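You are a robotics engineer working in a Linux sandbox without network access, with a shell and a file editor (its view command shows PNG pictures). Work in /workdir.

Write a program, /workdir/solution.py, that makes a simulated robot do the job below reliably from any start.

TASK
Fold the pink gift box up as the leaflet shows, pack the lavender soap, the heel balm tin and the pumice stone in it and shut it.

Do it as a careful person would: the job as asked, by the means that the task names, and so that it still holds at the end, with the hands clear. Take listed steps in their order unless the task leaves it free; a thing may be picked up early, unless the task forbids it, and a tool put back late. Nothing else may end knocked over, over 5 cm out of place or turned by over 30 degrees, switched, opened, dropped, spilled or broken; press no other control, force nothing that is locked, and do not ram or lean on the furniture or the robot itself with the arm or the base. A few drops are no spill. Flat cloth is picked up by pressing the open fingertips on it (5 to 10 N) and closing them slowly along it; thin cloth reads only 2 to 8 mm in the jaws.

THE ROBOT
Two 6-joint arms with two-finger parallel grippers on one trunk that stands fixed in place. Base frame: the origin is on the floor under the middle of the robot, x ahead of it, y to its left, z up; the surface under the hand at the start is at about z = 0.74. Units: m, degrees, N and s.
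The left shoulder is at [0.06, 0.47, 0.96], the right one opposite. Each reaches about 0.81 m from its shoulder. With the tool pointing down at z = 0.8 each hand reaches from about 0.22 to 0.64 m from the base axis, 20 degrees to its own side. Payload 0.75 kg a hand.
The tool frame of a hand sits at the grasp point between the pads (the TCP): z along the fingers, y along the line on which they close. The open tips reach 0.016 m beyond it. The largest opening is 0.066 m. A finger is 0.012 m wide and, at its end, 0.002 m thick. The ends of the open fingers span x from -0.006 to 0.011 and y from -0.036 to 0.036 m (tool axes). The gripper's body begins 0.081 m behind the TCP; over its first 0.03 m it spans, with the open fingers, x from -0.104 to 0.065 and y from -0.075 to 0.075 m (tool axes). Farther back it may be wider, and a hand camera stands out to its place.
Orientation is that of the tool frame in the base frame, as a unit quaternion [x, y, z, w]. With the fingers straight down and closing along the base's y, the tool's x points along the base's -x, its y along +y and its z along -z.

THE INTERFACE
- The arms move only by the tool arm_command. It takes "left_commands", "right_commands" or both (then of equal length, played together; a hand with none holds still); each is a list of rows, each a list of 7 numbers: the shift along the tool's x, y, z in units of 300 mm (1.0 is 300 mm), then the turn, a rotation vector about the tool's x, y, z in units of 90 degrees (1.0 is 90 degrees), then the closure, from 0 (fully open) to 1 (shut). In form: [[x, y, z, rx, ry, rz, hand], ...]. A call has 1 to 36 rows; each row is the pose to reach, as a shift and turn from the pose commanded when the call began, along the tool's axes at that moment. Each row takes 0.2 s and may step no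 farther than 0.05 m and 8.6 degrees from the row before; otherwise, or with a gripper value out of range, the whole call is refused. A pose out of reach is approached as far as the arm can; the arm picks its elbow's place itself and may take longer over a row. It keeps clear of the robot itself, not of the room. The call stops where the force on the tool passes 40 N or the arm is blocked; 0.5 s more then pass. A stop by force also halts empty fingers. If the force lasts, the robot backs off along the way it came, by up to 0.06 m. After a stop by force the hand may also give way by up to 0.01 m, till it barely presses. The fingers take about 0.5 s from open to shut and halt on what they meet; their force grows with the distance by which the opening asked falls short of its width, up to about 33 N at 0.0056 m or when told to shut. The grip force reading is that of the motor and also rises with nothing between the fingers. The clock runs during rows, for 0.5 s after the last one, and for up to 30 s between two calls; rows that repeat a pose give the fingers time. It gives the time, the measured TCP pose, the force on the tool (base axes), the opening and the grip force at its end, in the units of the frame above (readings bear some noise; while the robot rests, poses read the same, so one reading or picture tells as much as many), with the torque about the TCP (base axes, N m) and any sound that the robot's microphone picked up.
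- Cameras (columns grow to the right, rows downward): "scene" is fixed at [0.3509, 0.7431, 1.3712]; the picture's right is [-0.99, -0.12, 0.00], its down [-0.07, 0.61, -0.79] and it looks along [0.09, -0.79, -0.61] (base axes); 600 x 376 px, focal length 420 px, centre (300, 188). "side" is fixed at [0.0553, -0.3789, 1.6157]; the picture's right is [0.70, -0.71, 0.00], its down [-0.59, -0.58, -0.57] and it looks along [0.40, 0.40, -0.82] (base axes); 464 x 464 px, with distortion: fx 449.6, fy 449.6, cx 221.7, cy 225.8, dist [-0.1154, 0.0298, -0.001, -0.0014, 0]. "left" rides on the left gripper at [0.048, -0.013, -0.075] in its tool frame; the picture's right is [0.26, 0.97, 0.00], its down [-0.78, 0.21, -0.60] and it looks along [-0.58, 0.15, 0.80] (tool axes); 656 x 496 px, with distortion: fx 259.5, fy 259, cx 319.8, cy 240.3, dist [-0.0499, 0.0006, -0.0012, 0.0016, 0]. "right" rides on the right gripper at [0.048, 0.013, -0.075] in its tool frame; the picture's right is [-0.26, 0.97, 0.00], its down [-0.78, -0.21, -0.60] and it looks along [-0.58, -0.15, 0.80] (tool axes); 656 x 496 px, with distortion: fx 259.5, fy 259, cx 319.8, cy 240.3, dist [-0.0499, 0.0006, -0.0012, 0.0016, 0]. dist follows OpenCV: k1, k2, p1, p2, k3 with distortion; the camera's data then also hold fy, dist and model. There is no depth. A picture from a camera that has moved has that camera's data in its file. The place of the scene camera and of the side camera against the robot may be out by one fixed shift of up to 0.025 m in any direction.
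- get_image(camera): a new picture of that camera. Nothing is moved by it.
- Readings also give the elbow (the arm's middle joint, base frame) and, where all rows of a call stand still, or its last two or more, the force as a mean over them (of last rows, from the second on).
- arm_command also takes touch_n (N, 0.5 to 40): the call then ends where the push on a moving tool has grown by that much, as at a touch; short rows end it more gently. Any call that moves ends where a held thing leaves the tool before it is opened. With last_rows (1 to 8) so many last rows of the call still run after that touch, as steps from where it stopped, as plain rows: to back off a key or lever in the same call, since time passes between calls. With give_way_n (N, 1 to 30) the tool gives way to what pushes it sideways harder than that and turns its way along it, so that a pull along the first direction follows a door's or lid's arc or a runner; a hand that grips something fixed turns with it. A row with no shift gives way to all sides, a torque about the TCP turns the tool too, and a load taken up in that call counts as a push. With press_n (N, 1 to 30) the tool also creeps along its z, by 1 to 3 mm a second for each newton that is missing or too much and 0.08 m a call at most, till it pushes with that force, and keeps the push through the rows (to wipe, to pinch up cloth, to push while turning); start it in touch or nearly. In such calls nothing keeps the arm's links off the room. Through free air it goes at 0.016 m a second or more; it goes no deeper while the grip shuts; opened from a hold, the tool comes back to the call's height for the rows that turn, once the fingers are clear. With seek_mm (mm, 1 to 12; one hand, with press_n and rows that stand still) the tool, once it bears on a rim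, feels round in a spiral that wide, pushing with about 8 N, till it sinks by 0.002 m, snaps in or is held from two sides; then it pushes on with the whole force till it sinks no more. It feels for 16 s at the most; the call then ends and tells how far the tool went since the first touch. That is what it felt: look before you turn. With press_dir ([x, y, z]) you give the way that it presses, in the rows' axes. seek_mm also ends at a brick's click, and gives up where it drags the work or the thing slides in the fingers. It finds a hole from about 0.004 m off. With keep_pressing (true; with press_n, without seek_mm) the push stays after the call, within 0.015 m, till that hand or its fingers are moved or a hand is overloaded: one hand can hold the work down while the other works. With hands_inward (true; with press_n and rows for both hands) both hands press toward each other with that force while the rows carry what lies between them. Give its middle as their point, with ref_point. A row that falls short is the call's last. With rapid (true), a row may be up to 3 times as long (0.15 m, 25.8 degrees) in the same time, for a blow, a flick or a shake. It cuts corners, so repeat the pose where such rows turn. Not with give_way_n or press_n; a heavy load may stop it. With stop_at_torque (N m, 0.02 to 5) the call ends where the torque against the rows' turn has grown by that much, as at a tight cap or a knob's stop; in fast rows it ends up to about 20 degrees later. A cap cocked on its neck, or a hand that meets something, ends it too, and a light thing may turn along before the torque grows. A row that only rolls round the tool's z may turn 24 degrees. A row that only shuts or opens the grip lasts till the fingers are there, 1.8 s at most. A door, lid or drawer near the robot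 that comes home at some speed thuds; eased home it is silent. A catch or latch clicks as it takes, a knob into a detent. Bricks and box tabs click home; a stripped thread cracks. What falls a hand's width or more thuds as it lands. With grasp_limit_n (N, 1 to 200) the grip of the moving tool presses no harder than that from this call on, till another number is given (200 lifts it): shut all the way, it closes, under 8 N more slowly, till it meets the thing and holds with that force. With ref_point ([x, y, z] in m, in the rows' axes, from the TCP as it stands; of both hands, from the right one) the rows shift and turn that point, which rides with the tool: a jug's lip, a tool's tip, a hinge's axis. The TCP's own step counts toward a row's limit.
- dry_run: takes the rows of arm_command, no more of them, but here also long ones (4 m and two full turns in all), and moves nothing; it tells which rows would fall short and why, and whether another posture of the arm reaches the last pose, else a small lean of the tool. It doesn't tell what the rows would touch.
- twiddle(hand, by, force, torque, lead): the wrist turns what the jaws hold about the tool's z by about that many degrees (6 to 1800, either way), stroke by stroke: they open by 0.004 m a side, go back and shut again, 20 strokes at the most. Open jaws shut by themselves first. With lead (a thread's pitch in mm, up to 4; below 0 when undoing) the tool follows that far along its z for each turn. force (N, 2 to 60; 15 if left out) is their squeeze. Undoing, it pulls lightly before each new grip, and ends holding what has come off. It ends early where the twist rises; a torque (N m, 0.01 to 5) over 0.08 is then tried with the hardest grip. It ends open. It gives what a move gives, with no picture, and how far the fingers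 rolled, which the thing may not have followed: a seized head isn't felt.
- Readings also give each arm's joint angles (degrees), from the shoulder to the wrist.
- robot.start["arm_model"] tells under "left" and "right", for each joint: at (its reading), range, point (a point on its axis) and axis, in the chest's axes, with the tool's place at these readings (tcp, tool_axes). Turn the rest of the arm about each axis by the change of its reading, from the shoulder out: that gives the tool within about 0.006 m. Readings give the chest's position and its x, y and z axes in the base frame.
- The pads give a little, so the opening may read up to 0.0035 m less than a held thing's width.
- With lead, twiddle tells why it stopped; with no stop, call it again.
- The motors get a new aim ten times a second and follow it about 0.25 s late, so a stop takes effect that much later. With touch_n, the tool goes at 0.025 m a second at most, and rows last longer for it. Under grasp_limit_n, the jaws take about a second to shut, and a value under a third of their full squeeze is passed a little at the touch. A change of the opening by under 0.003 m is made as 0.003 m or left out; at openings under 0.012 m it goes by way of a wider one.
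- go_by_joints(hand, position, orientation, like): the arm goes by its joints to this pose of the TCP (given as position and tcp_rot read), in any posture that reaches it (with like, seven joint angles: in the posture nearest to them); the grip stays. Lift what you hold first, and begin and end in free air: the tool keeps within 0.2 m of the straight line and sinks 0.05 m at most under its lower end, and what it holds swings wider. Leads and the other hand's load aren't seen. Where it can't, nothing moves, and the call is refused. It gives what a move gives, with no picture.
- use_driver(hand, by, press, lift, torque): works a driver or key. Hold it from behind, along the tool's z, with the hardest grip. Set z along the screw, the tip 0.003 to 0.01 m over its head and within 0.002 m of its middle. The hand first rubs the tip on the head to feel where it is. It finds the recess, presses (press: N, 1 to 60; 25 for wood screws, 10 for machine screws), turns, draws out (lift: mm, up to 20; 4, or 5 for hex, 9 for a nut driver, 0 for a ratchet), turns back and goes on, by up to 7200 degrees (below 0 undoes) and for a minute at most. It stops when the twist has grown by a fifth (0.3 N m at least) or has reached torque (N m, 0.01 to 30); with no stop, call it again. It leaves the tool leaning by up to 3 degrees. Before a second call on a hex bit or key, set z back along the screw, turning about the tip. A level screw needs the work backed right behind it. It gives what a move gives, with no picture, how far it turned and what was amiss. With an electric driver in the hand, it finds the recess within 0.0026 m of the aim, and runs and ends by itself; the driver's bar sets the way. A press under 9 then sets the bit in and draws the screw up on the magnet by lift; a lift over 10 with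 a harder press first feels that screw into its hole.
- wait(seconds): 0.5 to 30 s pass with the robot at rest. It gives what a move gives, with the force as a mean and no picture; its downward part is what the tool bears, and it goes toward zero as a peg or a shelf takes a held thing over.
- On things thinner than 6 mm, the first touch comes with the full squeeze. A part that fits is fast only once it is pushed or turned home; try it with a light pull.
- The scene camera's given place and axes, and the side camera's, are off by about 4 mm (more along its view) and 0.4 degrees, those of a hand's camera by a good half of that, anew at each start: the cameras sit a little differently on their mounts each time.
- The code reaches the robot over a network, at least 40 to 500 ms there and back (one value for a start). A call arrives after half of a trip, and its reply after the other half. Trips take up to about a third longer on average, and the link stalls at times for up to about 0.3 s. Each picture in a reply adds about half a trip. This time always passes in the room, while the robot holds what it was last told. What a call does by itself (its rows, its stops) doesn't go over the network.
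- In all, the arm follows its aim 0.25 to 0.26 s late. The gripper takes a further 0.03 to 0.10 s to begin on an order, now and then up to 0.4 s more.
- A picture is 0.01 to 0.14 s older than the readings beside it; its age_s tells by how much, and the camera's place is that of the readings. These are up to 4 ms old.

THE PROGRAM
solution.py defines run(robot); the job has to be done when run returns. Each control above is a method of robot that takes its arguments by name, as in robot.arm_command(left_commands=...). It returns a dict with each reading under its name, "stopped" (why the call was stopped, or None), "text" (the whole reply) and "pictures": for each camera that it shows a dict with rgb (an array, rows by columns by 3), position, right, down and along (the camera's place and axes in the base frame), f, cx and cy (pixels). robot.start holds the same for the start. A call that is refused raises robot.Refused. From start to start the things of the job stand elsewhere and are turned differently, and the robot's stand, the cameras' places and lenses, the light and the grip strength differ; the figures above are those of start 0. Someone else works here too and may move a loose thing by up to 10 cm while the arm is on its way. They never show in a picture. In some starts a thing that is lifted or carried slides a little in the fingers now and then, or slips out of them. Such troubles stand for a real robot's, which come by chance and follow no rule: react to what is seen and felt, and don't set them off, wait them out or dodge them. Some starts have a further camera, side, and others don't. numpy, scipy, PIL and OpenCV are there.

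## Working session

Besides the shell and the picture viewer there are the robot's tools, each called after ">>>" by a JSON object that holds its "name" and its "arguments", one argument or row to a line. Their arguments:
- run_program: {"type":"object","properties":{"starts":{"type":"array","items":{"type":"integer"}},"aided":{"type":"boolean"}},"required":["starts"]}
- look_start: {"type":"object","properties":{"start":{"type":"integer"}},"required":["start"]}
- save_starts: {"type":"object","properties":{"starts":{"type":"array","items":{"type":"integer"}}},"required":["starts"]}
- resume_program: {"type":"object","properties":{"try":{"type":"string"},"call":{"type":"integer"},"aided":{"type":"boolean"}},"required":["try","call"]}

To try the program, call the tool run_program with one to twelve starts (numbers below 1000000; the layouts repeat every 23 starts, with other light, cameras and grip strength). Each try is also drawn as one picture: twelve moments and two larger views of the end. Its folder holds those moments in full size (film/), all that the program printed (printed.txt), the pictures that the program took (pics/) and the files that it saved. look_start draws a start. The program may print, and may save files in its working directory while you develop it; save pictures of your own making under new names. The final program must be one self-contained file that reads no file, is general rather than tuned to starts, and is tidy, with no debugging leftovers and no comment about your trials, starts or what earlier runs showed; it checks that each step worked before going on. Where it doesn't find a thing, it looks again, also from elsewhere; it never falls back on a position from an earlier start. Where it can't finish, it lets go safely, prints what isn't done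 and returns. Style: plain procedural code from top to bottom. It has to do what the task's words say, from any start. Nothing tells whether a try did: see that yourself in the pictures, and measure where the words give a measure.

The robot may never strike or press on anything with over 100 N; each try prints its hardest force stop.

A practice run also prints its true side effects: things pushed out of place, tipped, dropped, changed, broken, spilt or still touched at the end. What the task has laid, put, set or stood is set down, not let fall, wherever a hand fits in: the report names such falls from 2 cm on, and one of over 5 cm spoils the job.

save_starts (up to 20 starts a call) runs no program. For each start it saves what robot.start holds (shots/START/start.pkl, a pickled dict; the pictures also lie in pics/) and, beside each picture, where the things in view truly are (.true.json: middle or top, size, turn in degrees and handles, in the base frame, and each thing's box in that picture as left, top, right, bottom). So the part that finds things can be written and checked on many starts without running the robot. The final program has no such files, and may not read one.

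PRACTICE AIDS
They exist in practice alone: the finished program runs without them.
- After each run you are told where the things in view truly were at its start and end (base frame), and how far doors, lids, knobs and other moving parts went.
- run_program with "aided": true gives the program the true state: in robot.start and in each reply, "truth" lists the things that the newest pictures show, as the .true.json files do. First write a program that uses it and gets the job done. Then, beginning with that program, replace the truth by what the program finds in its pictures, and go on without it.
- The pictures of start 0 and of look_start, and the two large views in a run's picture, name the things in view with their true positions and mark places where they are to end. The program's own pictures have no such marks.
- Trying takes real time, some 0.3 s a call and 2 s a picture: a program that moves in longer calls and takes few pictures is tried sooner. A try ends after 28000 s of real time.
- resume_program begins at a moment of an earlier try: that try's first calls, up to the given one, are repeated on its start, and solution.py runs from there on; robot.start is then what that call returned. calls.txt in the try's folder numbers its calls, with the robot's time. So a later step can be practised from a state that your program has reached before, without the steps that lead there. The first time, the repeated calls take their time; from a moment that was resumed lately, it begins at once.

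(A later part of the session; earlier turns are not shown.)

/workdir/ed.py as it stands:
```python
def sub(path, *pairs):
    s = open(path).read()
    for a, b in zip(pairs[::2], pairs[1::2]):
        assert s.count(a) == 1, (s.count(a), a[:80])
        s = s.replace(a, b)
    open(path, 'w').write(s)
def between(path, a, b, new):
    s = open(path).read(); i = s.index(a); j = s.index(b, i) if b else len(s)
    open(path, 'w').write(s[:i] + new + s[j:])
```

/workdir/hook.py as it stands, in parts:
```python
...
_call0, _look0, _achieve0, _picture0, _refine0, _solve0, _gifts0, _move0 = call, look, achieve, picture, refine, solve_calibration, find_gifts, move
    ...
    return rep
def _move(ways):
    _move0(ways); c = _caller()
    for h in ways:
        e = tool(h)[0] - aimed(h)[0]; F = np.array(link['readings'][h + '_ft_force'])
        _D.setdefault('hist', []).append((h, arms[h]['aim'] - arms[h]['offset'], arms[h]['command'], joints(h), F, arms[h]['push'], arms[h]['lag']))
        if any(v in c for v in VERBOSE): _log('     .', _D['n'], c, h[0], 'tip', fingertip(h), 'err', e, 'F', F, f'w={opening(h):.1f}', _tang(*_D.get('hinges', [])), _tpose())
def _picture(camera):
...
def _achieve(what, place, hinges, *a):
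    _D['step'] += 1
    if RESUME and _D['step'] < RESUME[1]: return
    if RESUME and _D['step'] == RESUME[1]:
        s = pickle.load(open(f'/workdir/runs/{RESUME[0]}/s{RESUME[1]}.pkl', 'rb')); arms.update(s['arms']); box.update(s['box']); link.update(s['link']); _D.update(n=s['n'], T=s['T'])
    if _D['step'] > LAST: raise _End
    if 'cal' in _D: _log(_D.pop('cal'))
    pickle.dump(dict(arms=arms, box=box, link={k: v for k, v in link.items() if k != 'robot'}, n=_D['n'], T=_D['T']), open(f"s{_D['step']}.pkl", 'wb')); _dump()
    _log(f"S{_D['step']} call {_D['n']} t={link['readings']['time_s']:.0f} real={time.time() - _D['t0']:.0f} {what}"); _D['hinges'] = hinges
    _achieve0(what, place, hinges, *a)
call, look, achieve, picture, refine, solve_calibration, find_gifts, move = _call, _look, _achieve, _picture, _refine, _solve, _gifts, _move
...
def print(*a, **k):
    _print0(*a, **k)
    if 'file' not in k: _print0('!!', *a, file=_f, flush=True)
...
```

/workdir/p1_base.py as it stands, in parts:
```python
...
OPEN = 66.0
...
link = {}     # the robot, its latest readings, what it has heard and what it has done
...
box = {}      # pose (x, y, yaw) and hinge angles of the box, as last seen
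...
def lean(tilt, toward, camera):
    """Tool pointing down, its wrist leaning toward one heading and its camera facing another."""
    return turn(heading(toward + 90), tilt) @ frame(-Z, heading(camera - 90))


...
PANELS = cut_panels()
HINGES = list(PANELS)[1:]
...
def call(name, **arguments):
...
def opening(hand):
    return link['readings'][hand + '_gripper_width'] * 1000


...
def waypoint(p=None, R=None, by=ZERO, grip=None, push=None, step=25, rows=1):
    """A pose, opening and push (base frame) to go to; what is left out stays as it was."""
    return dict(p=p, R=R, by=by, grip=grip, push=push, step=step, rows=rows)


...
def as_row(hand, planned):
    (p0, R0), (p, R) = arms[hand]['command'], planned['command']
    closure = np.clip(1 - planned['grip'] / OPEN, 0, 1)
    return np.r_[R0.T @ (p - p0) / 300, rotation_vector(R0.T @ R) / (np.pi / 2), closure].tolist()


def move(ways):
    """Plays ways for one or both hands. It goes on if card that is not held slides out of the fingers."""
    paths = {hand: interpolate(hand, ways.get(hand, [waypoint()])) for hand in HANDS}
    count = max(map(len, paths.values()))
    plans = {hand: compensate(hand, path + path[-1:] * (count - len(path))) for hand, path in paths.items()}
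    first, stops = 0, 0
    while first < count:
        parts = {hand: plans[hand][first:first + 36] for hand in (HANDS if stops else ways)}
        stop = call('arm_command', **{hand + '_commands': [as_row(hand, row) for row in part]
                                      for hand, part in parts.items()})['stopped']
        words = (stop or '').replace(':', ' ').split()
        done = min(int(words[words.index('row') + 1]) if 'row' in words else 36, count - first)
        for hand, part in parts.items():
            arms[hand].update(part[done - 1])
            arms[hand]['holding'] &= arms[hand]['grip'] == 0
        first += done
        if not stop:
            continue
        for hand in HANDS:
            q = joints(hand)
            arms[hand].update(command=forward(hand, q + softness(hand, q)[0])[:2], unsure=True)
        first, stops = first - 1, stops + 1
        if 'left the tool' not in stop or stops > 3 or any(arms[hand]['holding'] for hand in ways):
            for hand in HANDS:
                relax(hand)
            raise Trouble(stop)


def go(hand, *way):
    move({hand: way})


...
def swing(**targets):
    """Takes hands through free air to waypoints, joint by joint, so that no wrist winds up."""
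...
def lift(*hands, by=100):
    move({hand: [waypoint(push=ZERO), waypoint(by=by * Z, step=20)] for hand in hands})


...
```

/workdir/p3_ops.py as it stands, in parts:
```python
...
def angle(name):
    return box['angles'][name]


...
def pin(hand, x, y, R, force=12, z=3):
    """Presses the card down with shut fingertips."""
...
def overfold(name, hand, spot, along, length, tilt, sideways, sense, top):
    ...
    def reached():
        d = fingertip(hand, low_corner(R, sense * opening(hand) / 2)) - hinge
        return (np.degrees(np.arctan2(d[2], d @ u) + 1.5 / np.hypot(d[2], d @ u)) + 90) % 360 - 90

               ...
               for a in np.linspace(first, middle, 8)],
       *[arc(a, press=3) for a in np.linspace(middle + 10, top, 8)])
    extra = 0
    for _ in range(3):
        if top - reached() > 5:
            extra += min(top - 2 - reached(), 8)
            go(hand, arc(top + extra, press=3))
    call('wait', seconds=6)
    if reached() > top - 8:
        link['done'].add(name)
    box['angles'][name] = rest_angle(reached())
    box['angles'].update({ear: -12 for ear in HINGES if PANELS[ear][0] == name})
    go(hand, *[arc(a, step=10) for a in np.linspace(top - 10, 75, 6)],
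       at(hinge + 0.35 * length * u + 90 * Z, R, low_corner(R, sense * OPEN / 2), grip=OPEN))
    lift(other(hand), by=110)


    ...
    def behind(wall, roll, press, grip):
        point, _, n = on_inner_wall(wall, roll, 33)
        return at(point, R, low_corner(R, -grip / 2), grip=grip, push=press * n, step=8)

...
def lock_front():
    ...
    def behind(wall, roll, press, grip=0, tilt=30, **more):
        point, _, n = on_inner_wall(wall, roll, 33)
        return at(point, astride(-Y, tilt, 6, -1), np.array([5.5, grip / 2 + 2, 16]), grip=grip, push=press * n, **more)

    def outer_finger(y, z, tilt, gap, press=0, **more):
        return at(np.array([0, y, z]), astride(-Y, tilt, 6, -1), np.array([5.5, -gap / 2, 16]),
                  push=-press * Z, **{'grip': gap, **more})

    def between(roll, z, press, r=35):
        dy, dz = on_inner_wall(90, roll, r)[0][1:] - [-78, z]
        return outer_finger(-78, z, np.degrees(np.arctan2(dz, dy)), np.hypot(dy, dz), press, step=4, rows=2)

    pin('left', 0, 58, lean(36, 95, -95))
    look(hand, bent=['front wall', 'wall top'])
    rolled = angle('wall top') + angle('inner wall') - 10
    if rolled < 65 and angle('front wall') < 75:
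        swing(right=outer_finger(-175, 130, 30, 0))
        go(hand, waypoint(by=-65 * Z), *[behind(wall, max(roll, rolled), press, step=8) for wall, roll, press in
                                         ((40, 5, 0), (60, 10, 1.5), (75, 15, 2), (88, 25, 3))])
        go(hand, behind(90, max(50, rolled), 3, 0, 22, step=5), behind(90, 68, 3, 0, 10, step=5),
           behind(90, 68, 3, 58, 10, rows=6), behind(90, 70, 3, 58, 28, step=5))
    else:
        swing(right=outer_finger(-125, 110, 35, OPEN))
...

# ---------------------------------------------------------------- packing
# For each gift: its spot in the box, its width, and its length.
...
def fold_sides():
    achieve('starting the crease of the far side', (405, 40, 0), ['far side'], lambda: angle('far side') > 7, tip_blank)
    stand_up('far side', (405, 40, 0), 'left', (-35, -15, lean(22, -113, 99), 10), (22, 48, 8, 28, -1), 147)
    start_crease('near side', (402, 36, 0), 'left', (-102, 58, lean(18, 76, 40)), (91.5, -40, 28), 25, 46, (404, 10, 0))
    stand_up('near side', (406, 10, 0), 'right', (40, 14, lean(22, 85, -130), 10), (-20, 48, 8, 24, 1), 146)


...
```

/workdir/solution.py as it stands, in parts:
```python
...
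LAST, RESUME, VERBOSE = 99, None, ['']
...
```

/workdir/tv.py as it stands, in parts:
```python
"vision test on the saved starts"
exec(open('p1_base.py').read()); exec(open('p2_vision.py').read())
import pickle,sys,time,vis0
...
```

```bash
cd /workdir && for s in 5 13; do ./L 040_start$s 150 lock_front | awk '/^S9/,0' | grep -v ' l tip' | head -28 | sed -E 's/ \[[0-9 -]+\]$//; s/lock_front r//'; done; ./L 040_start7 150 | awk '/^S9/,0' | head -20
```

```text
S9 call 239 t=501 real=657 locking the inner wall
 31 pin [390.5 18.5 -1.1] err [-4.5 1.5 -0.1] 253/0.90 nw=0(11) ffe=91(85) fbe=93(85)
 32 lock_front [389.4 17.2 -1.1] err [-5.6 1.2 -0.1] 273/0.99 fw=49(50) wt=21(15) nw=0(11) ffe=91(85) fbe=94(85)
.248 swing r tip [1.1 -175.2 129.5] err [1 -0.2 -0.5] F [-0.5 0.3 3.1] w=0.0 fw=50 wt=15 iw=1
.249  tip [-2.5 -64.1 87] err [-2.5 2.1 1] F [-5.1 -6.5 1.4] w=0.0 fw=90 wt=19 iw=3
.250  tip [-3.6 -63.5 53.8] err [-3.5 4.2 2.6] F [3.6 5.6 2.1] w=57.9 fw=91 wt=56 iw=11
.251  tip [1.2 -62.6 19] err [1.2 0.4 1.4] F [-4.8 -6.6 4.9] w=28.8 fw=89 wt=65 iw=86
.252  tip [-1.3 -60.3 9.4] err [-1.3 0.8 2.4] F [-7.6 -9.3 4] w=34.3 fw=87 wt=60 iw=85
.253  tip [0.9 -71.2 7] err [0.9 -3.1 0.3] F [-5.1 -9 5.9] w=8.5 fw=90 wt=64 iw=115
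.254  tip [0.7 -70.9 6.7] err [0.6 2.4 -0.6] F [9.1 11.6 -5.6] w=8.9 fw=90 wt=63 iw=116
.255  tip [0.7 -71.5 7.7] err [0.7 1.6 1] F [-7 -8.3 1.3] w=8.5 fw=90 wt=63 iw=117
.256  tip [-4.1 -69.1 11.5] err [-4 2.3 -2.5] F [7.1 10.6 -4.2] w=14.3 fw=90 wt=56 iw=116
.257  tip [-4.2 -71.2 11.5] err [-4.1 1.2 -3.2] F [6.6 9.2 -0.2] w=9.0 fw=90 wt=59 iw=121
.258  tip [-3.8 -71.6 11] err [-3.7 1.6 -2.9] F [-2.8 -2 16.3] w=8.3 fw=90 wt=60 iw=119
.259  tip [-3.9 -72.1 10.8] err [-3.8 1.3 -2.7] F [-4.2 -4.2 20.8] w=9.0 fw=90 wt=61 iw=118
.260  tip [-5 -68.9 6.1] err [-4.9 2.2 -1] F [6.6 9.2 -4.4] w=14.9 fw=90 wt=55 iw=117
.261  tip [-4.5 -71.9 5.9] err [-4.3 0.3 -1] F [-9.4 -11.6 2.3] w=8.1 fw=90 wt=60 iw=120
.262  tip [-4.5 -71.5 5.7] err [-4.4 2.1 -1.6] F [7.2 10.9 0.6] w=8.5 fw=90 wt=60 iw=120
.263  tip [-4 -72.1 6.2] err [-3.8 1.3 -0.6] F [-6.6 -8.9 2.2] w=8.3 fw=90 wt=61 iw=119
.264  tip [-5.5 -69.7 12.2] err [-5.4 1.8 -1.8] F [5.8 9 -3.7] w=14.3 fw=90 wt=54 iw=118
.265  tip [-5.5 -71.2 11.8] err [-5.5 1.2 -2.8] F [5.3 8.9 0.6] w=8.9 fw=91 wt=58 iw=121
.266  tip [-5.3 -71.9 11.4] err [-5.1 1.6 -2.5] F [-4.6 -4.2 17.9] w=8.3 fw=90 wt=60 iw=119
.267  tip [-5.1 -72 11] err [-4.9 1.5 -2.5] F [-6.8 -9 23.3] w=9.0 fw=90 wt=61 iw=118
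.268  tip [-1 -73.3 117.9] err [-1 -0.3 -1.2] F [1 1.5 -3.3] w=40.0 fw=52 wt=35 iw=71
 33 survey [390.4 17.7 -0.8] err [-6.6 0.7 -0.8] 501/0.97 fw=52(52) wt=48(35) iw=43(71) nw=0(11) ffe=91(85) fbe=94(85)
 34 pin [392.2 18.4 -0.7] err [-4.8 1.4 -0.7] 257/0.90 wt=48(35) iw=43(71) nw=0(11) ffe=91(85) fbe=94(85)
 35 lock_front [391.4 17.8 -0.9] err [-5.6 0.8 0.1] 327/0.98 fw=51(52) wt=49(35) iw=43(71) nw=0(11) ffe=91(85) fbe=94(85)
.282 swing r tip [-0.9 -97.8 128.9] err [-0.9 0.1 -0] F [-6.1 -5 2] w=66.0 fw=52 wt=35 iw=71
S9 call 278 t=503 real=695 locking the inner wall
 37 pin [390.1 26.3 -0] err [2.1 5.3 -0] 305/0.92 wt=9(16) iw=9(2) fbe=93(85)
.286 swing r tip [0.6 -174.6 131] err [0.6 0.4 1.1] F [0.7 1.5 3.5] w=0.0 fw=49 wt=16 iw=1
.287  tip [-2.6 -65.7 85.1] err [-2.5 0.5 -0.9] F [-5.9 -7.9 0] w=0.0 fw=89 wt=20 iw=2
.288  tip [-2.2 -64.7 53.9] err [-2.1 3 2.6] F [5.3 6.3 0.9] w=58.9 fw=91 wt=56 iw=10
.289  tip [0.6 -62 18.1] err [0.6 1.1 0.5] F [-6.3 -7.4 4.9] w=29.0 fw=88 wt=76 iw=74
.290  tip [-0.6 -58.6 9.2] err [-0.6 2.4 2.2] F [-7.2 -8 3.4] w=36.8 fw=87 wt=74 iw=69
.291  tip [1.3 -70.4 5.6] err [1.4 -2.7 -1.1] F [-6.9 -10.9 2.8] w=8.4 fw=90 wt=70 iw=110
.292  tip [0.5 -70.7 5.7] err [0.3 2.6 -1.6] F [10.4 14.4 -7.8] w=8.7 fw=90 wt=69 iw=111
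.293  tip [0.2 -71.1 7.1] err [0.1 2 0.5] F [-6.9 -7 1.3] w=8.7 fw=90 wt=69 iw=111
.294  tip [-3.8 -68.5 11.6] err [-3.7 2.7 -2.4] F [8.9 11.6 -3.1] w=14.8 fw=89 wt=65 iw=107
.295  tip [-3.4 -70.6 12.1] err [-3.4 1.6 -2.5] F [8.2 10.9 0] w=9.0 fw=90 wt=66 iw=114
.296  tip [-3.6 -71.3 12] err [-3.5 1.9 -1.9] F [-4 -4.2 13.9] w=8.4 fw=90 wt=67 iw=113
.297  tip [-3.7 -71.6 11.4] err [-3.5 1.7 -2.1] F [-7.3 -6.9 22.3] w=9.3 fw=90 wt=68 iw=112
.298  tip [-3.3 -68.3 5.2] err [-3.3 2.6 -1.8] F [3.8 7.3 -3.9] w=15.1 fw=90 wt=62 iw=110
.299  tip [-2.9 -71 6.4] err [-2.8 0.9 -0.4] F [-7.7 -9.1 0.6] w=8.4 fw=90 wt=65 iw=115
.300  tip [-2.7 -71.1 5.1] err [-2.8 2.3 -2.2] F [8.8 12 -7.2] w=8.7 fw=90 wt=64 iw=116
.301  tip [-2.9 -71.4 6.7] err [-2.9 1.9 0.1] F [-7.9 -8.1 2] w=8.7 fw=90 wt=65 iw=115
.302  tip [-4.2 -69 10.9] err [-4.1 2.2 -3.1] F [9.3 12.3 -5.7] w=14.2 fw=90 wt=63 iw=110
.303  tip [-4.1 -70.9 11.5] err [-4 1.4 -3.1] F [7.1 10.1 -0.5] w=9.0 fw=90 wt=63 iw=116
.304  tip [-3.9 -71.3 11] err [-3.8 2.1 -2.9] F [-6.5 -5.1 16.7] w=8.4 fw=90 wt=65 iw=115
.305  tip [-4 -71.8 10.8] err [-3.8 1.6 -2.7] F [-6.2 -5.3 21.1] w=9.3 fw=90 wt=66 iw=114
.306  tip [-0.5 -72 116.4] err [-0.4 1.1 -2.6] F [-0.2 0.4 -4.7] w=39.7 fw=52 wt=39 iw=69
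 39 survey [392 21 -0.4] err [1 1 -0.4] 496/0.98 fw=49(52) wt=48(39) iw=62(69) fbe=93(84)
 40 pin [391.9 23.3 0.1] err [0.9 3.3 0.1] 301/0.92 wt=46(39) iw=60(69) fbe=93(84)
.319 swing r tip [-3.3 -172.9 131.5] err [-3.3 2.2 1.5] F [0.9 1.5 3.2] w=0.0 fw=52 wt=39 iw=69
.320  tip [-4.5 -47.8 64.4] err [-4.3 -0.9 -6] F [-6.1 -6.8 1.1] w=0.0 fw=52 wt=39 iw=69
.321  tip [-5.4 -64 49] err [-5.2 3.8 -2.2] F [5.4 7.2 -2.4] w=57.7 fw=1 wt=47 iw=92
S9 call 248 t=523 real=675 locking the inner wall
 33 pin [386.6 23.9 -0.9] err [0.6 4.9 0.1] 269/0.88 ns=78(84) fbe=92(85)
 34 lock_front [387.7 21.8 -1.1] err [0.7 3.8 -0.1] 379/1.00 fw=48(50) wt=13(18) ns=78(84) fbe=92(85)
 STOP 260 fold_front/lock_front stopped in row 15 (right hand): the held thing left the tool
 35 survey [389.1 21.9 -1] err [1.1 3.9 0] 574/0.99 fw=49(52) wt=18(34) iw=76(71) ns=78(85) fbe=93(85)
 36 pin [388 21.7 -0.9] err [0 3.7 0.1] 325/0.91 wt=17(34) ns=78(85) fbe=93(85)
 37 lock_front [389 20.4 -1] err [1 3.4 -0] 426/1.00 fw=50(52) wt=12(34) ns=78(85) fbe=93(85)
 38 survey [389.4 19.7 -1.2] err [1.4 3.7 -0.2] 558/0.99 fw=49(52) wt=16(34) iw=91(75) ns=78(85) fbe=93(85)
 39 pin [389.2 19.9 -1.3] err [1.2 3.9 -0.3] 334/0.93 wt=17(34) iw=92(75) ns=78(85) fbe=93(85)
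 40 lock_front [389.9 18.4 -1.3] err [0.9 3.4 -0.3] 427/1.00 fw=50(52) wt=11(34) iw=92(75) ns=78(85) fbe=93(85)
 41 survey [389.1 16.5 -1.4] err [1.1 3.5 -0.4] 554/0.99 fw=49(52) wt=18(34) iw=92(76) ns=78(85) fbe=93(85)
 42 pin [388.4 17.1 -1.3] err [0.4 4.1 -0.3] 319/0.91 wt=18(34) iw=93(76) ns=78(85) fbe=94(85)
 43 lock_front [389.8 15.2 -1.4] err [0.8 4.2 -0.4] 433/1.00 fw=49(52) wt=12(34) iw=93(76) ns=78(85) fbe=94(85)
 44 survey [389 14 -1.9] err [0 4 0.1] 541/0.97 fw=48(52) wt=40(34) iw=159(76) ns=78(85) fbe=94(84)
 45 pin [389.4 14.8 -1.8] err [0.4 4.8 0.2] 350/0.91 iw=160(76) ns=79(85) fbe=94(84)
 46 lock_front [390.9 13.4 -2] err [0.9 4.4 -0] 479/1.00 fw=48(52) wt=36(34) iw=163(76) ns=78(85) fbe=94(84)
 47 survey [390.3 -18.9 -3] err [1.3 3.1 -0] 479/0.80 fw=50(52) wt=21(33) iw=75(76) bw=0(10) ns=79(88) fbe=94(84)
!! Stopped at: locking the inner wall. Not done: folding the front wall, folding the lid, packing the gifts, shutting the box
END t=834 real=1303 fw=52 wt=33 iw=76 bw=10 lid=-0 flap=1 ns=88 nfe=86 nbe=85 nw=1 fs=88 ffe=85 fbe=84 fw=1 heel [-41.6 -205.5 12] pumi [80.5 -241.2 1
```

```bash
cd /workdir && python3 - <<'E'
from ed import *
sub('hook.py',"_D['hinges'] = hinges\n","_D['hinges'] = hinges + (['near side', 'far side', 'near front ear', 'far front ear'] if 'lock' in what else ['flap', 'near wing', 'far wing'] if 'shut' in what else [])\n    if ONCE: a = (lambda done=a[0]: done() or (_ for _ in ()).throw(_End), *a[1:])\n")
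sub('mk','LAST, RESUME, VERBOSE = ${1:-99}, ${2:-None}, ${3:-[]}','LAST, RESUME, VERBOSE, ONCE = ${1:-99}, ${2:-None}, ${3:-[]}, ${4:-0}','[VERBOSE]','[VERBOSE] [ONCE]')
E
./mk 9 "('040_start5',9)" "['']" 1; sed -n '236,242p' runs/040_start5/calls.txt | cut -c1-150
```

```text
236 500.6 s arm_command
237 500.9 s get_image
238 501.2 s get_image
239 501.6 s get_image
240 506.0 s arm_command
241 506.2 s get_image
242 506.6 s get_image
```

>>> {"name": "resume_program", "arguments": {
  "try": "040_start5",
  "call": 239,
  "aided": true
}}

```text
start 5: the program ran to its end; ended at 564 s after 34 calls; force stops 0; side effects: none; picture: runs/041_start5/film.png
truly, at the start (base frame, m): pink gift box middle [0.349, 0.043, 0.741], turned -1.0 degrees; lavender soap middle [0.567, -0.251, 0.752], turned -123.0 degrees; pink gift box inside top [0.349, 0.045, 0.743], turned -1.0 degrees; heel balm tin middle [0.433, -0.281, 0.752], turned -121.0 degrees; pumice stone middle [0.312, -0.223, 0.751], turned -64.0 degrees; pink gift box front wall middle [0.347, -0.057, 0.741], turned to -0.0 degrees (shut 90.0, open 0.0); pink gift box wall top middle [0.346, -0.085, 0.741], turned to -0.0 degrees (shut 90.0, open 0.0); pink gift box right side middle [0.465, 0.041, 0.741], turned to 0.0 degrees (shut 90.0, open 0.0); pink gift box back wall middle [0.351, 0.144, 0.741], turned to -0.0 degrees (shut 90.0, open 0.0); pink gift box left side middle [0.233, 0.046, 0.741], turned to -0.0 degrees (shut 90.0, open 0.0); pink gift box inner wall middle [0.346, -0.112, 0.741], turned to 0.0 degrees (shut 90.0, open 0.0); pink gift box right front ear middle [0.462, -0.061, 0.741], turned to -0.0 degrees (shut 90.0, open 0.0); pink gift box left front ear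 middle [0.231, -0.057, 0.741], turned to -0.0 degrees (shut 90.0, open 0.0); pink gift box right back ear middle [0.466, 0.141, 0.741], turned to 0.0 degrees (shut 90.0, open 0.0); pink gift box left back ear middle [0.236, 0.146, 0.741], turned to 0.0 degrees (shut 90.0, open 0.0); pink gift box lid middle [0.353, 0.24, 0.741], turned to 0.0 degrees (shut 90.0, open 0.0)
truly, at the end (base frame, m): pink gift box middle [0.396, 0.017, 0.741], turned -1.0 degrees; lavender soap middle [0.567, -0.251, 0.752], turned -123.0 degrees; pink gift box inside top [0.396, 0.018, 0.743], turned -1.0 degrees; heel balm tin middle [0.433, -0.281, 0.752], turned -121.0 degrees; pumice stone middle [0.312, -0.223, 0.751], turned -64.0 degrees; pink gift box lid flap middle [0.399, 0.304, 0.744], turned to 0.1 degrees (shut 90.0, open 0.0); pink gift box lid middle [0.398, 0.213, 0.743], turned to -0.9 degrees (shut 90.0, open 0.0); pink gift box wall top middle [0.395, -0.057, 0.79], turned to 78.2 degrees (shut 90.0, open 0.0); pink gift box left lid wing middle [0.293, 0.217, 0.747], turned to 11.0 degrees (shut 90.0, open 0.0); pink gift box right lid wing middle [0.503, 0.215, 0.744], turned to 1.2 degrees (shut 90.0, open 0.0); pink gift box front wall middle [0.395, -0.06, 0.766], turned to 89.5 degrees (shut 90.0, open 0.0); pink gift box inner wall middle [0.395, -0.053, 0.767], turned to 100.8 degrees (shut 90.0, open 0.0); pink gift box left front ear middle [0.332, -0.056, 0.766], turned to 89.6 degrees (shut 90.0, open 0.0); pink gift box right front ear middle [0.458, -0.057, 0.766], turned to 89.6 degrees (shut 90.0, open 0.0); pink gift box back wall middle [0.397, 0.118, 0.742], turned to 1.5 degrees (shut 90.0, open 0.0); pink gift box left back ear middle [0.332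, 0.093, 0.766], turned to 85.7 degrees (shut 90.0, open 0.0)
truly, parts that move: pink gift box front wall turns from 90 (shut) to 0 (open) degrees: -0 at the start, -1.2 to 91.4 on the way, 89.5 at the end; pink gift box wall top turns from 90 (shut) to 0 (open) degrees: -0 at the start, -0.2 to 85.9 on the way, 78.2 at the end; pink gift box right side turns from 90 (shut) to 0 (open) degrees: 0 at the start, 0 to 141 on the way, 88.8 at the end; pink gift box back wall turns from 90 (shut) to 0 (open) degrees: -0 at the start, -2.3 to 9.5 on the way, 1.5 at the end; pink gift box left side turns from 90 (shut) to 0 (open) degrees: -0 at the start, -0 to 142 on the way, 88.8 at the end; pink gift box inner wall turns from 90 (shut) to 0 (open) degrees: 0 at the start, 0 to 110.6 on the way, 100.8 at the end; pink gift box right front ear turns from 90 (shut) to 0 (open) degrees: -0 at the start, -13.5 to 146 on the way, 89.6 at the end; pink gift box left front ear turns from 90 (shut) to 0 (open) degrees: -0 at the start, -16.7 to 148.5 on the way, 89.6 at the end
```

```bash
cd /workdir && ./L 041_start5 170 lock_front | grep -v ' l tip' | head -28 | sed -E 's/ \[[0-9 -]+\]$//; s/lock_front r//'; for s in 1 2 20 7; do ./L 040_start$s 150 lock_front | awk '/^S9/,0' | grep ' r tip' | sed -n '3,4p' | sed -E 's/ \[[0-9 -]+\]$//; s/lock_front r//'; done
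```

```text
=== 041_start5
clock 06:52:26
S9 call 239 t=501 real=872 locking the inner wall
 0 pin [390.1 18.5 -1.1] err [-4.9 1.5 -0.1] 256/0.93 nw=0(11) ffe=91(85) fbe=93(85)
 1 lock_front [389.3 17.4 -1.1] err [-5.7 0.4 -0.1] 301/0.98 fw=48(50) wt=19(15) nw=0(11) ffe=91(85) fbe=94(85)
.248 swing r tip [1 -174.9 128.8] err [1 0.2 -1.2] F [-1 0.4 2.5] w=0.0 fw=50 wt=15 iw=1 ns=83 fs=82 nfe=86 ffe=85
.249  tip [-2.7 -64 86.4] err [-2.7 2.2 0.4] F [-5.3 -7.1 2.4] w=0.0 fw=90 wt=19 iw=3 ns=83 fs=82 nfe=91 ffe=91
.250  tip [-3.4 -63.3 53.5] err [-3.3 4.5 2.3] F [5.5 5.3 1.4] w=58.8 fw=91 wt=57 iw=11 ns=83 fs=82 nfe=99 ffe=100
.251  tip [1.2 -62.7 18.9] err [1.1 0.4 1.3] F [-5.6 -6.1 4.5] w=28.6 fw=88 wt=86 iw=64 ns=89 fs=89 nfe=90 ffe=90
.252  tip [-0.9 -59.5 9.2] err [-0.9 1.7 2.2] F [-6.2 -6.6 3.6] w=35.2 fw=88 wt=84 iw=61 ns=89 fs=89 nfe=89 ffe=89
.253  tip [0.8 -71.2 7.9] err [0.9 -3.1 1.2] F [-4.3 -6.8 4.2] w=8.4 fw=90 wt=70 iw=110 ns=88 fs=88 nfe=90 ffe=90
.254  tip [0.6 -70.8 7.6] err [0.6 2.5 0.3] F [8.6 10.8 -4] w=8.7 fw=90 wt=70 iw=111 ns=88 fs=88 nfe=90 ffe=90
.255  tip [0.5 -71.6 7.6] err [0.5 1.6 1] F [-1.8 -3.1 1.6] w=8.5 fw=90 wt=72 iw=108 ns=88 fs=88 nfe=90 ffe=90
.256  tip [-1.2 -70.7 12.3] err [-1.2 0.6 -1.7] F [8.2 10.7 -3.8] w=15.1 fw=90 wt=72 iw=107 ns=88 fs=88 nfe=90 ffe=90
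.257  tip [-1.7 -71.1 12.4] err [-1.7 1 -2.2] F [7.1 10.5 0.2] w=8.9 fw=90 wt=71 iw=109 ns=88 fs=88 nfe=90 ffe=90
.258  tip [-1.6 -71.6 12] err [-1.6 1.6 -1.8] F [-1 -2.2 14.9] w=8.3 fw=90 wt=76 iw=105 ns=89 fs=89 nfe=90 ffe=90
.259  tip [-1.3 -71.9 11.7] err [-1.3 1.4 -1.7] F [-1.3 -4.1 19.7] w=8.9 fw=90 wt=78 iw=102 ns=89 fs=89 nfe=90 ffe=90
.260  tip [-1.5 -70.4 5.9] err [-1.5 0.6 -1.1] F [7.8 9 -4.9] w=16.1 fw=90 wt=77 iw=102 ns=89 fs=89 nfe=90 ffe=90
.261  tip [-1.6 -71.9 6.6] err [-1.6 -0.1 -0.2] F [-7.1 -9.6 0.9] w=8.3 fw=90 wt=78 iw=102 ns=89 fs=89 nfe=90 ffe=90
.262  tip [-1.7 -71.4 5.4] err [-1.6 2 -1.9] F [7.7 10.9 -4.9] w=8.7 fw=90 wt=76 iw=104 ns=89 fs=89 nfe=90 ffe=90
.263  tip [-1.7 -71.8 7] err [-1.6 1.4 0.3] F [-6.9 -9.4 1.9] w=8.3 fw=90 wt=77 iw=103 ns=89 fs=89 nfe=90 ffe=90
.264  tip [-2.4 -70.9 12.8] err [-2.4 0.5 -1.2] F [6.7 9.9 -3.8] w=15.4 fw=90 wt=77 iw=102 ns=89 fs=89 nfe=90 ffe=90
.265  tip [-2.6 -71.5 13] err [-2.6 0.6 -1.6] F [5.9 10 -0.1] w=8.9 fw=90 wt=73 iw=108 ns=89 fs=89 nfe=90 ffe=90
.266  tip [-2.1 -71.8 12.5] err [-2 1.4 -1.3] F [-3.6 -4 17.5] w=8.3 fw=90 wt=77 iw=103 ns=89 fs=89 nfe=90 ffe=90
 TXT 267 fold_front/lock_front heard: click, click
.267  tip [-2.1 -72.2 12.1] err [-2 1.3 -1.4] F [-5.3 -6.6 21] w=9.0 fw=90 wt=79 iw=101 ns=89 fs=89 nfe=90 ffe=90
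.268  tip [-1.6 -72.2 118.1] err [-1.6 0.8 -0.9] F [1.7 1.4 -4] w=39.9 fw=90 wt=78 iw=101 ns=89 fs=89 nfe=90 ffe=90
 2 survey [388.8 16.9 -1.2] err [-7.2 -0.1 -0.2] 575/0.97 fw=91(90) wt=51(78) iw=100(101) ns=81(89) nw=0(11) fbe=94(85)
.276  tip [-3.1 -64.1 54.1] err [-3.1 3.6 2.8] F [4.7 4.5 1.6] w=58.7 fw=91 wt=55 iw=11
.277  tip [0.4 -62.7 19.8] err [0.3 0.4 2.2] F [-4.8 -6.1 5.2] w=29.0 fw=89 wt=65 iw=85
.255  tip [-2.9 -62.5 53.8] err [-2.9 5.1 2.5] F [5.5 6 1.1] w=58.8 fw=91 wt=57 iw=12
.257  tip [3.1 -63.5 20.6] err [3.1 -0.3 3] F [-0.1 -2.2 7.7] w=29.1 fw=90 wt=54 iw=94
.312  tip [-2.8 -63 52.8] err [-2.7 4.7 1.6] F [5.3 5.8 1.2] w=58.0 fw=91 wt=58 iw=11
.315  tip [0.7 -63.6 16.7] err [0.6 -0.4 -0.9] F [-5 -6.1 3.9] w=29.2 fw=88 wt=60 iw=91
.259  tip [-2.1 -63.6 54] err [-2 4.1 2.8] F [4.7 5.9 1.8] w=58.6 fw=91 wt=58 iw=10
.261  tip [3 -65.2 20] err [2.9 -2.1 2.4] F [0 -3.5 8.1] w=28.5 fw=90 wt=56 iw=93
```

```bash
cd /workdir && python3 - <<'E'
import pickle,glob,re
for d in sorted(glob.glob('runs/03[89]*')+glob.glob('runs/040*')):
    try: L=pickle.load(open(d+'/looks.pkl','rb'))['looks']
    except Exception as e: print(d,e); continue
    out=[];last=None
    for l in L:
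        a=l['angles']; k=tuple(round(a.get(n,99)) for n in ('far side','far front ear','near side','near front ear'))
        if a.get('far back ear',0)>20: break
        if 'survey' in l['where'] and k[0]>50 and k[2]>50 and k!=last: out.append(k); last=k
    held=re.findall(r'held (?:fs|ns)=(\d+)',open(d+'/log.txt').read())
    print(d[5:],held,out)
E
./L 040_start5 150 overfold | awk '/^S2 /,/^S3 /' | grep -E 'overfold . tip|held' ; ./L 039_start13 150 overfold | awk '/^S2 /,/^S5 /' | grep -E 'overfold . tip|held'; ./L 039_start5 150 overfold | awk '/^S4 /,/^S5 /' | grep -E 'overfold . tip|held|STOP' | head -14
```

```text
038_start0 ['144', '147'] [(85, -8, 86, -13)]
038_start11 ['144', '159'] [(85, -9, 93, -39)]
038_start18 ['147', '154'] [(86, -12, 90, -28)]
038_start8 ['147', '139'] [(86, -12, 82, -1)]
039_start1 ['142', '150'] [(84, -1, 88, -18), (84, -1, 94, -40), (84, -1, 95, -43), (84, -1, 96, -44)]
039_start11 ['143', '152'] [(84, -7, 89, -23)]
039_start13 ['142', '148'] [(84, -1, 87, -16)]
039_start2 ['140', '152'] [(83, -1, 89, -24), (83, -1, 94, -41), (83, -1, 96, -43), (83, -1, 96, -44)]
039_start20 ['144', '147', '158', '94', '92'] [(85, -9, 87, -13), (85, -9, 94, -41), (85, -9, 94, -40), (85, -9, 90, -40)]
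039_start5 ['146', '147', '160', '159', '96'] [(86, -11, 86, -13), (86, -11, 96, -43), (86, -11, 96, -45)]
040_start1 ['142', '142'] [(84, -4, 83, -4)]
040_start13 ['142', '143'] [(84, -5, 84, -7)]
040_start2 ['140', '140'] [(83, -1, 82, 0)]
040_start20 ['145', '141'] [(85, -9, 83, 0)]
040_start5 ['141', '142'] [(83, -1, 84, -4)]
040_start7 ['142', '144'] [(84, -4, 85, -8)]
.92 overfold l tip [116.6 18.4 11] err [1.7 0.4 1.6] F [-2.1 1.2 2.7] w=66.0 fs=17 [410 41 1]
.95 overfold l tip [56.3 19.8 31.4] err [5.5 2 4.8] F [8.7 -4.4 1.9] w=23.4 fs=135 [408 43 2]
.96 overfold l tip [56.2 19.7 29.8] err [7.9 2 7.6] F [8 -2.4 6.2] w=23.2 fs=136 [408 43 2]
.97 overfold l tip [56.3 19.4 28.5] err [10 1.6 11] F [2.5 1.4 9.1] w=23.2 fs=138 [408 43 2]
.98 overfold l tip [57.9 18.5 25.7] err [12.7 0.9 12.5] F [5.4 -0.6 13.4] w=23.2 fs=139 [408 43 2]
 held fs=141
.100 overfold l tip [74.6 17.7 95.8] err [-1.3 -0.3 -2.4] F [-1.2 0.2 -4] w=66.0 fs=83 [408 43 2]
.117 overfold l tip [116.8 19.6 11.5] err [1.9 1.6 2.1] F [1.5 0.2 1.3] w=66.1 fs=17 [410 38 2]
.119 overfold l tip [57.4 21.2 32] err [6.8 3.5 6.2] F [9.2 -3.4 3.4] w=22.9 fs=135 [410 38 3]
.120 overfold l tip [57.7 20.9 31.3] err [9.7 3.5 9.8] F [4.6 -0.4 6] w=22.9 fs=136 [410 38 3]
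.121 overfold l tip [59.3 20.6 28.3] err [13.1 3.3 11.6] F [5.1 -0.4 9.6] w=22.9 fs=137 [410 38 3]
.122 overfold l tip [59.8 19.9 26] err [14.7 2.8 14.2] F [4.4 -0.4 13.4] w=22.9 fs=139 [410 38 3]
 held fs=142
.124 overfold l tip [76.5 17 97.4] err [0.7 -1 -0.9] F [0.6 -0.6 -4] w=66.1 fs=84 [410 38 3]
.156 overfold r tip [-112.6 -13.7 11.2] err [1.7 2.2 1.8] F [0.5 -0.3 3.2] w=65.5 ns=20 [403 11 0]
.158 overfold r tip [-54.6 -14.1 27.1] err [-4.4 1.9 1.6] F [-9.1 -10.8 10.7] w=21.5 ns=140 [403 11 0]
.159 overfold r tip [-53.2 -13.8 25.7] err [-5 2.2 3.6] F [-10.7 -11.2 14.1] w=21.7 ns=143 [403 11 0]
.160 overfold r tip [-51.9 -13.9 24.2] err [-4.6 2.1 3.8] F [-12.1 -13.2 15.2] w=22.0 ns=146 [403 11 0]
 held ns=148
.162 overfold r tip [-75.4 -18.3 96.8] err [0.5 -2.4 -1.1] F [0.8 -0.1 -4.5] w=66.1 ns=87 [404 11 -1]
.132 overfold r tip [-114.3 -15.8 9.4] err [-0.9 0.1 -0.7] F [-0.8 -0.2 2.6] w=65.5 ns=20 [409 9 0]
.133 overfold r tip [-52.8 -15.3 28.2] err [-2.7 0.6 2.7] F [-10.3 -10.5 12.2] w=22.9 ns=139 [410 9 1]
.134 overfold r tip [-51.1 -15 26.2] err [-3 0.8 4] F [-9.9 -11.2 15.7] w=22.9 ns=144 [410 9 1]
 held ns=147
.136 overfold r tip [-75.8 -15.6 96.8] err [0 0.2 -1.1] F [-0.1 -0.8 -4.6] w=66.0 ns=86 [410 9 0]
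.150 overfold r tip [-88.6 -15.8 41.3] err [-1.7 0.2 0.1] F [0.1 -0.5 1.6] w=52.9 ns=86 [410 9 0]
.151 overfold r tip [-49.3 -16.3 25.5] err [-2.5 -0.5 6.1] F [-9.2 -13.6 18.3] w=23.1 ns=146 [410 9 0]
.152 overfold r tip [-46.9 -16.2 22.2] err [-1.8 -0.3 7.7] F [-11.6 -14.6 20.3] w=23.1 ns=153 [410 9 0]
.153 overfold r tip [-45.2 -15.6 17.8] err [-0.7 0.1 6] F [-10 -13.9 17.7] w=22.9 ns=160 [410 9 0]
 held ns=160
.155 overfold r tip [-76.5 -15.5 98.8] err [-0.6 0.3 0.9] F [-0.2 0.2 -4] w=66.0 ns=96 [411 9 0]
.169 overfold r tip [-88.5 -15.4 40.2] err [-1.5 0.5 -1] F [-0.1 -2 2.2] w=52.9 ns=96 [411 9 0]
.170 overfold r tip [-44.5 -17.5 18.3] err [0.1 -1.6 5.5] F [-10.2 -14 16.8] w=23.8 ns=160 [411 9 0]
.171 overfold r tip [-44.6 -16.5 17.3] err [-0.6 -0.7 9.7] F [-14 -18.5 23.6] w=21.9 ns=161 [411 10 0]
```

```bash
cd /workdir && python3 - <<'E'
from ed import *
P='p3_ops.py'
sub('p1_base.py','''def move(ways):
    """Plays ways for one or both hands. It goes on if card that is not held slides out of the fingers."""''',
'''def move(ways, squeeze=200):
    """Plays ways for one or both hands. It goes on if card that is not held slides out of the fingers."""''',
'''        stop = call('arm_command', **{hand + '_commands': [as_row(hand, row) for row in part]
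                                      for hand, part in parts.items()})['stopped']
''','''        rows = {hand + '_commands': [as_row(hand, row) for row in part] for hand, part in parts.items()}
        stop = call('arm_command', grasp_limit_n=squeeze, **rows)['stopped']
''','''def go(hand, *way):
    move({hand: way})''','''def go(hand, *way, **more):
    move({hand: way}, **more)''')
sub('hook.py','''def _move(ways):
    _move0(ways);''','''def _move(ways, **k):
    _move0(ways, **k);''',"f'w={opening(h):.1f}'","f\"w={opening(h):.1f}/{link['readings'][h + '_finger_force']:.0f}\"")
sub(P,'''    if reached() > top - 8:''','''    if reached() > top - 14:''',
'''{ear: -12 for ear in HINGES if PANELS[ear][0] == name})''','''{ear: min(0, 2 * (141 - reached())) for ear in HINGES if PANELS[ear][0] == name})''',
'(22, 48, 8, 28, -1), 147)','(22, 48, 8, 28, -1), 150)','(-20, 48, 8, 24, 1), 146)','(-20, 48, 8, 24, 1), 150)')
between(P,"    rolled = angle('wall top') + angle('inner wall') - 10",'# ---------------------------------------------------------------- packing','''    if 'rolled' not in link['done']:
        swing(right=outer_finger(-175, 130, 30, 0))
        go(hand, waypoint(by=-65 * Z), *[behind(wall, roll, press, step=8) for wall, roll, press in
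                                         ((40, 5, 0), (60, 10, 1.5), (75, 15, 2), (88, 25, 3))])
        go(hand, behind(90, 50, 3, 0, 22, step=5), behind(90, 68, 3, 0, 10, step=5),
           behind(90, 68, 3, 58, 10, rows=6), behind(90, 70, 3, 58, 28, step=5))
    else:
        swing(right=outer_finger(-130, 110, 35, OPEN))
        go(hand, outer_finger(-130, 28, 35, OPEN, step=12), outer_finger(-100, 32, 35, 64, step=6),
           outer_finger(-78, 38, 32, 58, step=6))
    link['done'].add('rolled')
    box['angles'].update({'front wall': 52, 'wall top': 45, 'inner wall': 55})
    go(hand, between(75, 40, 3), between(90, 32, 3), between(105, 25, 4), between(120, 21, 4), between(135, 19, 3),
       between(148, 17, 2, 38))
    clicks = link['clicks']
    go(hand, outer_finger(-79, 10, 0, opening(hand) + 4, rows=2), outer_finger(-78, 10, -2, 16, grip=0, rows=4))
    for squeeze in (7, 5, 10, 7):
        if link['clicks'] >= clicks + 2:
            break
        # Lightly shut fingers that slide down the walls drag the inner one into its slots.
        go(hand, outer_finger(-79, 22, 0, 14, rows=3), squeeze=squeeze)
        go(hand, outer_finger(-78, 22, -1, 9, grip=0, rows=4), waypoint(rows=2),
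           outer_finger(-78, 10, -2, 9, 12, grip=0, step=3), squeeze=squeeze)
    home = link['clicks'] > clicks
    go(hand, outer_finger(-93, 12, 0, 40, rows=4), waypoint(by=105 * Z))
    if home:
        link['done'].add('tabs')
        box['angles'].update({'front wall': 90, 'wall top': 80, 'inner wall': 100})
    lift('left')


''')
sub(P,"""    pin('left', 0, 58, lean(36, 95, -95))
    look(hand, bent=['front wall', 'wall top'])""","""    pin('left', 0, 58, lean(36, 95, -95))
    look(hand)""")
E
./mk 9 "('040_start5',9)" "['']" 1
```

```text
(no output)
```

>>> {"name": "resume_program", "arguments": {
  "try": "040_start5",
  "call": 239,
  "aided": true
}}

```text
start 5: the program ran to its end; ended at 559 s after 27 calls; force stops 0; side effects: none; picture: runs/042_start5/film.png
truly, at the start (base frame, m): pink gift box middle [0.349, 0.043, 0.741], turned -1.0 degrees; lavender soap middle [0.567, -0.251, 0.752], turned -123.0 degrees; pink gift box inside top [0.349, 0.045, 0.743], turned -1.0 degrees; heel balm tin middle [0.433, -0.281, 0.752], turned -121.0 degrees; pumice stone middle [0.312, -0.223, 0.751], turned -64.0 degrees; pink gift box front wall middle [0.347, -0.057, 0.741], turned to -0.0 degrees (shut 90.0, open 0.0); pink gift box wall top middle [0.346, -0.085, 0.741], turned to -0.0 degrees (shut 90.0, open 0.0); pink gift box right side middle [0.465, 0.041, 0.741], turned to 0.0 degrees (shut 90.0, open 0.0); pink gift box back wall middle [0.351, 0.144, 0.741], turned to -0.0 degrees (shut 90.0, open 0.0); pink gift box left side middle [0.233, 0.046, 0.741], turned to -0.0 degrees (shut 90.0, open 0.0); pink gift box inner wall middle [0.346, -0.112, 0.741], turned to 0.0 degrees (shut 90.0, open 0.0); pink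 gift box right front ear middle [0.462, -0.061, 0.741], turned to -0.0 degrees (shut 90.0, open 0.0); pink gift box left front ear middle [0.231, -0.057, 0.741], turned to -0.0 degrees (shut 90.0, open 0.0); pink gift box right back ear middle [0.466, 0.141, 0.741], turned to 0.0 degrees (shut 90.0, open 0.0); pink gift box left back ear middle [0.236, 0.146, 0.741], turned to 0.0 degrees (shut 90.0, open 0.0); pink gift box lid middle [0.353, 0.24, 0.741], turned to 0.0 degrees (shut 90.0, open 0.0)
truly, at the end (base frame, m): pink gift box middle [0.396, 0.017, 0.741], turned 0.0 degrees; lavender soap middle [0.567, -0.251, 0.752], turned -123.0 degrees; pink gift box inside top [0.396, 0.018, 0.743], turned 0.0 degrees; heel balm tin middle [0.433, -0.281, 0.752], turned -121.0 degrees; pumice stone middle [0.312, -0.223, 0.751], turned -64.0 degrees; pink gift box wall top middle [0.395, -0.09, 0.783], turned to 34.0 degrees (shut 90.0, open 0.0); pink gift box inner wall middle [0.395, -0.068, 0.795], turned to 71.2 degrees (shut 90.0, open 0.0); pink gift box lid flap middle [0.398, 0.304, 0.744], turned to 0.1 degrees (shut 90.0, open 0.0); pink gift box lid middle [0.398, 0.213, 0.743], turned to -0.9 degrees (shut 90.0, open 0.0); pink gift box left lid wing middle [0.293, 0.217, 0.747], turned to 11.0 degrees (shut 90.0, open 0.0); pink gift box front wall middle [0.395, -0.075, 0.761], turned to 52.3 degrees (shut 90.0, open 0.0); pink gift box right lid wing middle [0.503, 0.215, 0.744], turned to 1.2 degrees (shut 90.0, open 0.0); pink gift box left front ear middle [0.33, -0.058, 0.768], turned to 86.2 degrees (shut 90.0, open 0.0); pink gift box right front ear middle [0.461, -0.06, 0.769], turned to 84.6 degrees (shut 90.0, open 0.0); pink gift box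 left back ear middle [0.329, 0.092, 0.768], turned to 85.7 degrees (shut 90.0, open 0.0); pink gift box back wall middle [0.397, 0.117, 0.742], turned to 1.4 degrees (shut 90.0, open 0.0)
truly, parts that move: pink gift box front wall turns from 90 (shut) to 0 (open) degrees: -0 at the start, -0 to 91.4 on the way, 52.3 at the end; pink gift box wall top turns from 90 (shut) to 0 (open) degrees: -0 at the start, -0 to 64.1 on the way, 34 at the end; pink gift box right side turns from 90 (shut) to 0 (open) degrees: 0 at the start, 0 to 88 on the way, 83.8 at the end; pink gift box back wall turns from 90 (shut) to 0 (open) degrees: -0 at the start, -0 to 2.2 on the way, 1.4 at the end; pink gift box left side turns from 90 (shut) to 0 (open) degrees: -0 at the start, -0 to 88 on the way, 84 at the end; pink gift box inner wall turns from 90 (shut) to 0 (open) degrees: 0 at the start, 0 to 119.7 on the way, 71.2 at the end; pink gift box right front ear turns from 90 (shut) to 0 (open) degrees: -0 at the start, -0 to 99.9 on the way, 84.6 at the end; pink gift box left front ear turns from 90 (shut) to 0 (open) degrees: -0 at the start, -0 to 98.8 on the way, 86.2 at the end
```

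```bash
cd /workdir && ./L 042_start5 170 lock_front | grep -v ' l tip' | head -28 | sed -E 's/ \[[0-9 -]+\]$//; s/lock_front r//'
```

```text
=== 042_start5
clock 06:56:35
S9 call 239 t=501 real=0 locking the inner wall
 0 pin [390.2 18.5 -1.1] err [-4.8 1.5 -0.1] 255/0.92 nw=0(11) ffe=91(85) fbe=93(85)
 1 lock_front [389.1 17.2 -1.2] err [-5.9 0.2 -0.2] 301/0.98 nw=0(11) ffe=91(85) fbe=94(85)
.248 swing r tip [1.1 -174.7 129.5] err [1.1 0.4 -0.5] F [1.2 0.9 2] w=0.0/26 fw=50 wt=15 iw=1 ns=83 fs=82 nfe=86 ffe=85
.249  tip [-2.6 -64.3 86.6] err [-2.5 1.9 0.6] F [-6 -6.5 1] w=0.0/26 fw=90 wt=19 iw=3 ns=83 fs=82 nfe=90 ffe=91
.250  tip [-3.5 -63.9 54] err [-3.4 3.8 2.7] F [4.6 5.4 1.7] w=57.8/1 fw=91 wt=56 iw=11 ns=83 fs=82 nfe=99 ffe=100
.251  tip [1.3 -62.4 18.5] err [1.2 0.7 0.9] F [-5.2 -6.8 4.7] w=29.0/2 fw=89 wt=61 iw=90 ns=87 fs=87 nfe=90 ffe=90
.252  tip [0.8 -71.3 11.8] err [0.8 -1.3 2] F [-1.1 -2.9 8.7] w=8.4/21 fw=90 wt=64 iw=116 ns=88 fs=88 nfe=90 ffe=90
.253  tip [-3 -69.5 19.9] err [-3 2.6 -2.1] F [8.4 11.4 -5.4] w=13.7/2 fw=90 wt=58 iw=114 ns=88 fs=88 nfe=90 ffe=90
.254  tip [-4.2 -71.8 5] err [-4.1 1.9 -4.9] F [0.2 2.4 11.7] w=9.2/6 fw=90 wt=60 iw=119 ns=88 fs=88 nfe=90 ffe=90
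.255  tip [-5.1 -69.8 20.3] err [-5 2.3 -1.8] F [4.4 6.9 -4] w=13.2/4 fw=90 wt=54 iw=118 ns=88 fs=88 nfe=90 ffe=90
.256  tip [-4.7 -72.1 5.3] err [-4.5 1.7 -4.6] F [-2.1 -1.5 13] w=9.3/5 fw=90 wt=60 iw=120 ns=88 fs=88 nfe=90 ffe=90
.257  tip [-5.4 -69.8 16.5] err [-5.2 2.5 -5.5] F [6.3 7.5 -6.4] w=13.5/2 fw=90 wt=56 iw=118 ns=88 fs=88 nfe=90 ffe=90
.258  tip [-4.5 -72 14.2] err [-4.3 1.7 4.3] F [-5.1 -4.1 22.1] w=8.5/18 fw=90 wt=60 iw=119 ns=88 fs=88 nfe=90 ffe=90
.259  tip [-6.9 -70.1 16.7] err [-6.7 2.2 -5.4] F [7.6 11.2 -6.2] w=13.0/2 fw=90 wt=56 iw=118 ns=88 fs=88 nfe=90 ffe=90
.260  tip [-6.5 -72.2 5.2] err [-6.3 1.5 -4.7] F [-3.9 -3.2 14.9] w=8.5/18 fw=90 wt=60 iw=120 ns=88 fs=88 nfe=90 ffe=90
.261  tip [-1.2 -73.1 116.4] err [-1.2 0 -0.6] F [0.7 0.2 -4] w=40.5/0 fw=52 wt=34 iw=71 ns=84 fs=84 nfe=86 ffe=85
 2 survey [389.5 17.6 -0.8] err [-6.5 0.6 -0.8] 455/0.98 fw=51(52) wt=47(34) iw=58(71) nw=0(11) ffe=91(85) fbe=94(85)
END t=558 real=119 fw=52 wt=34 iw=71 bw=1 lid=-1 flap=0 ns=84 nfe=86 nbe=86 nw=11 fs=84 ffe=85 fbe=85 fw=1 heel [47.9 -297.9 12] pumi [-74 -241.7 11] lave [181.4 -265.9 1
```

```bash
cd /workdir && python3 - <<'E'
from ed import *
P='p3_ops.py'
sub('p1_base.py','def move(ways, squeeze=200):','def move(ways):',"grasp_limit_n=squeeze, **rows","**rows",'''def go(hand, *way, **more):
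    move({hand: way}, **more)''','''def go(hand, *way):
    move({hand: way})''')
between(P,"    go(hand, between(75, 40, 3), between(90, 32, 3)","    home = link['clicks'] > clicks",'''    # Pressed close to its crease the wall top bends first; farther out, the inner wall follows.
    go(hand, between(75, 40, 3, 33), between(80, 42, 4, 22), between(88, 42, 7, 11))
    go(hand, between(112, 38, 12, 11), waypoint(rows=6))
    go(hand, between(110, 32, 5, 22), between(115, 23, 4, 35))
    go(hand, between(135, 19, 3, 35), between(148, 17, 2, 38))
    clicks = link['clicks']
    go(hand, outer_finger(-79, 7, 0, opening(hand) + 6, rows=3), outer_finger(-78, 7, -2, 18, grip=0, rows=4))
    for tilt, press in ((-2, 10), (-7, 16), (-10, 20), (0, 20), (-10, 20)):
        if opening(hand) > 11:
            go(hand, outer_finger(-78, 12, 6, 12, grip=0, rows=3))
        if link['clicks'] < clicks + 2:
            go(hand, outer_finger(-78, 8, tilt, 9, press, grip=0, rows=4))
''')
sub(P,"def between(roll, z, press, r=35):","def between(roll, z, press, r):")
E
./mk 9 "('040_start5',9)" "['']" 1
```

```text
(no output)
```

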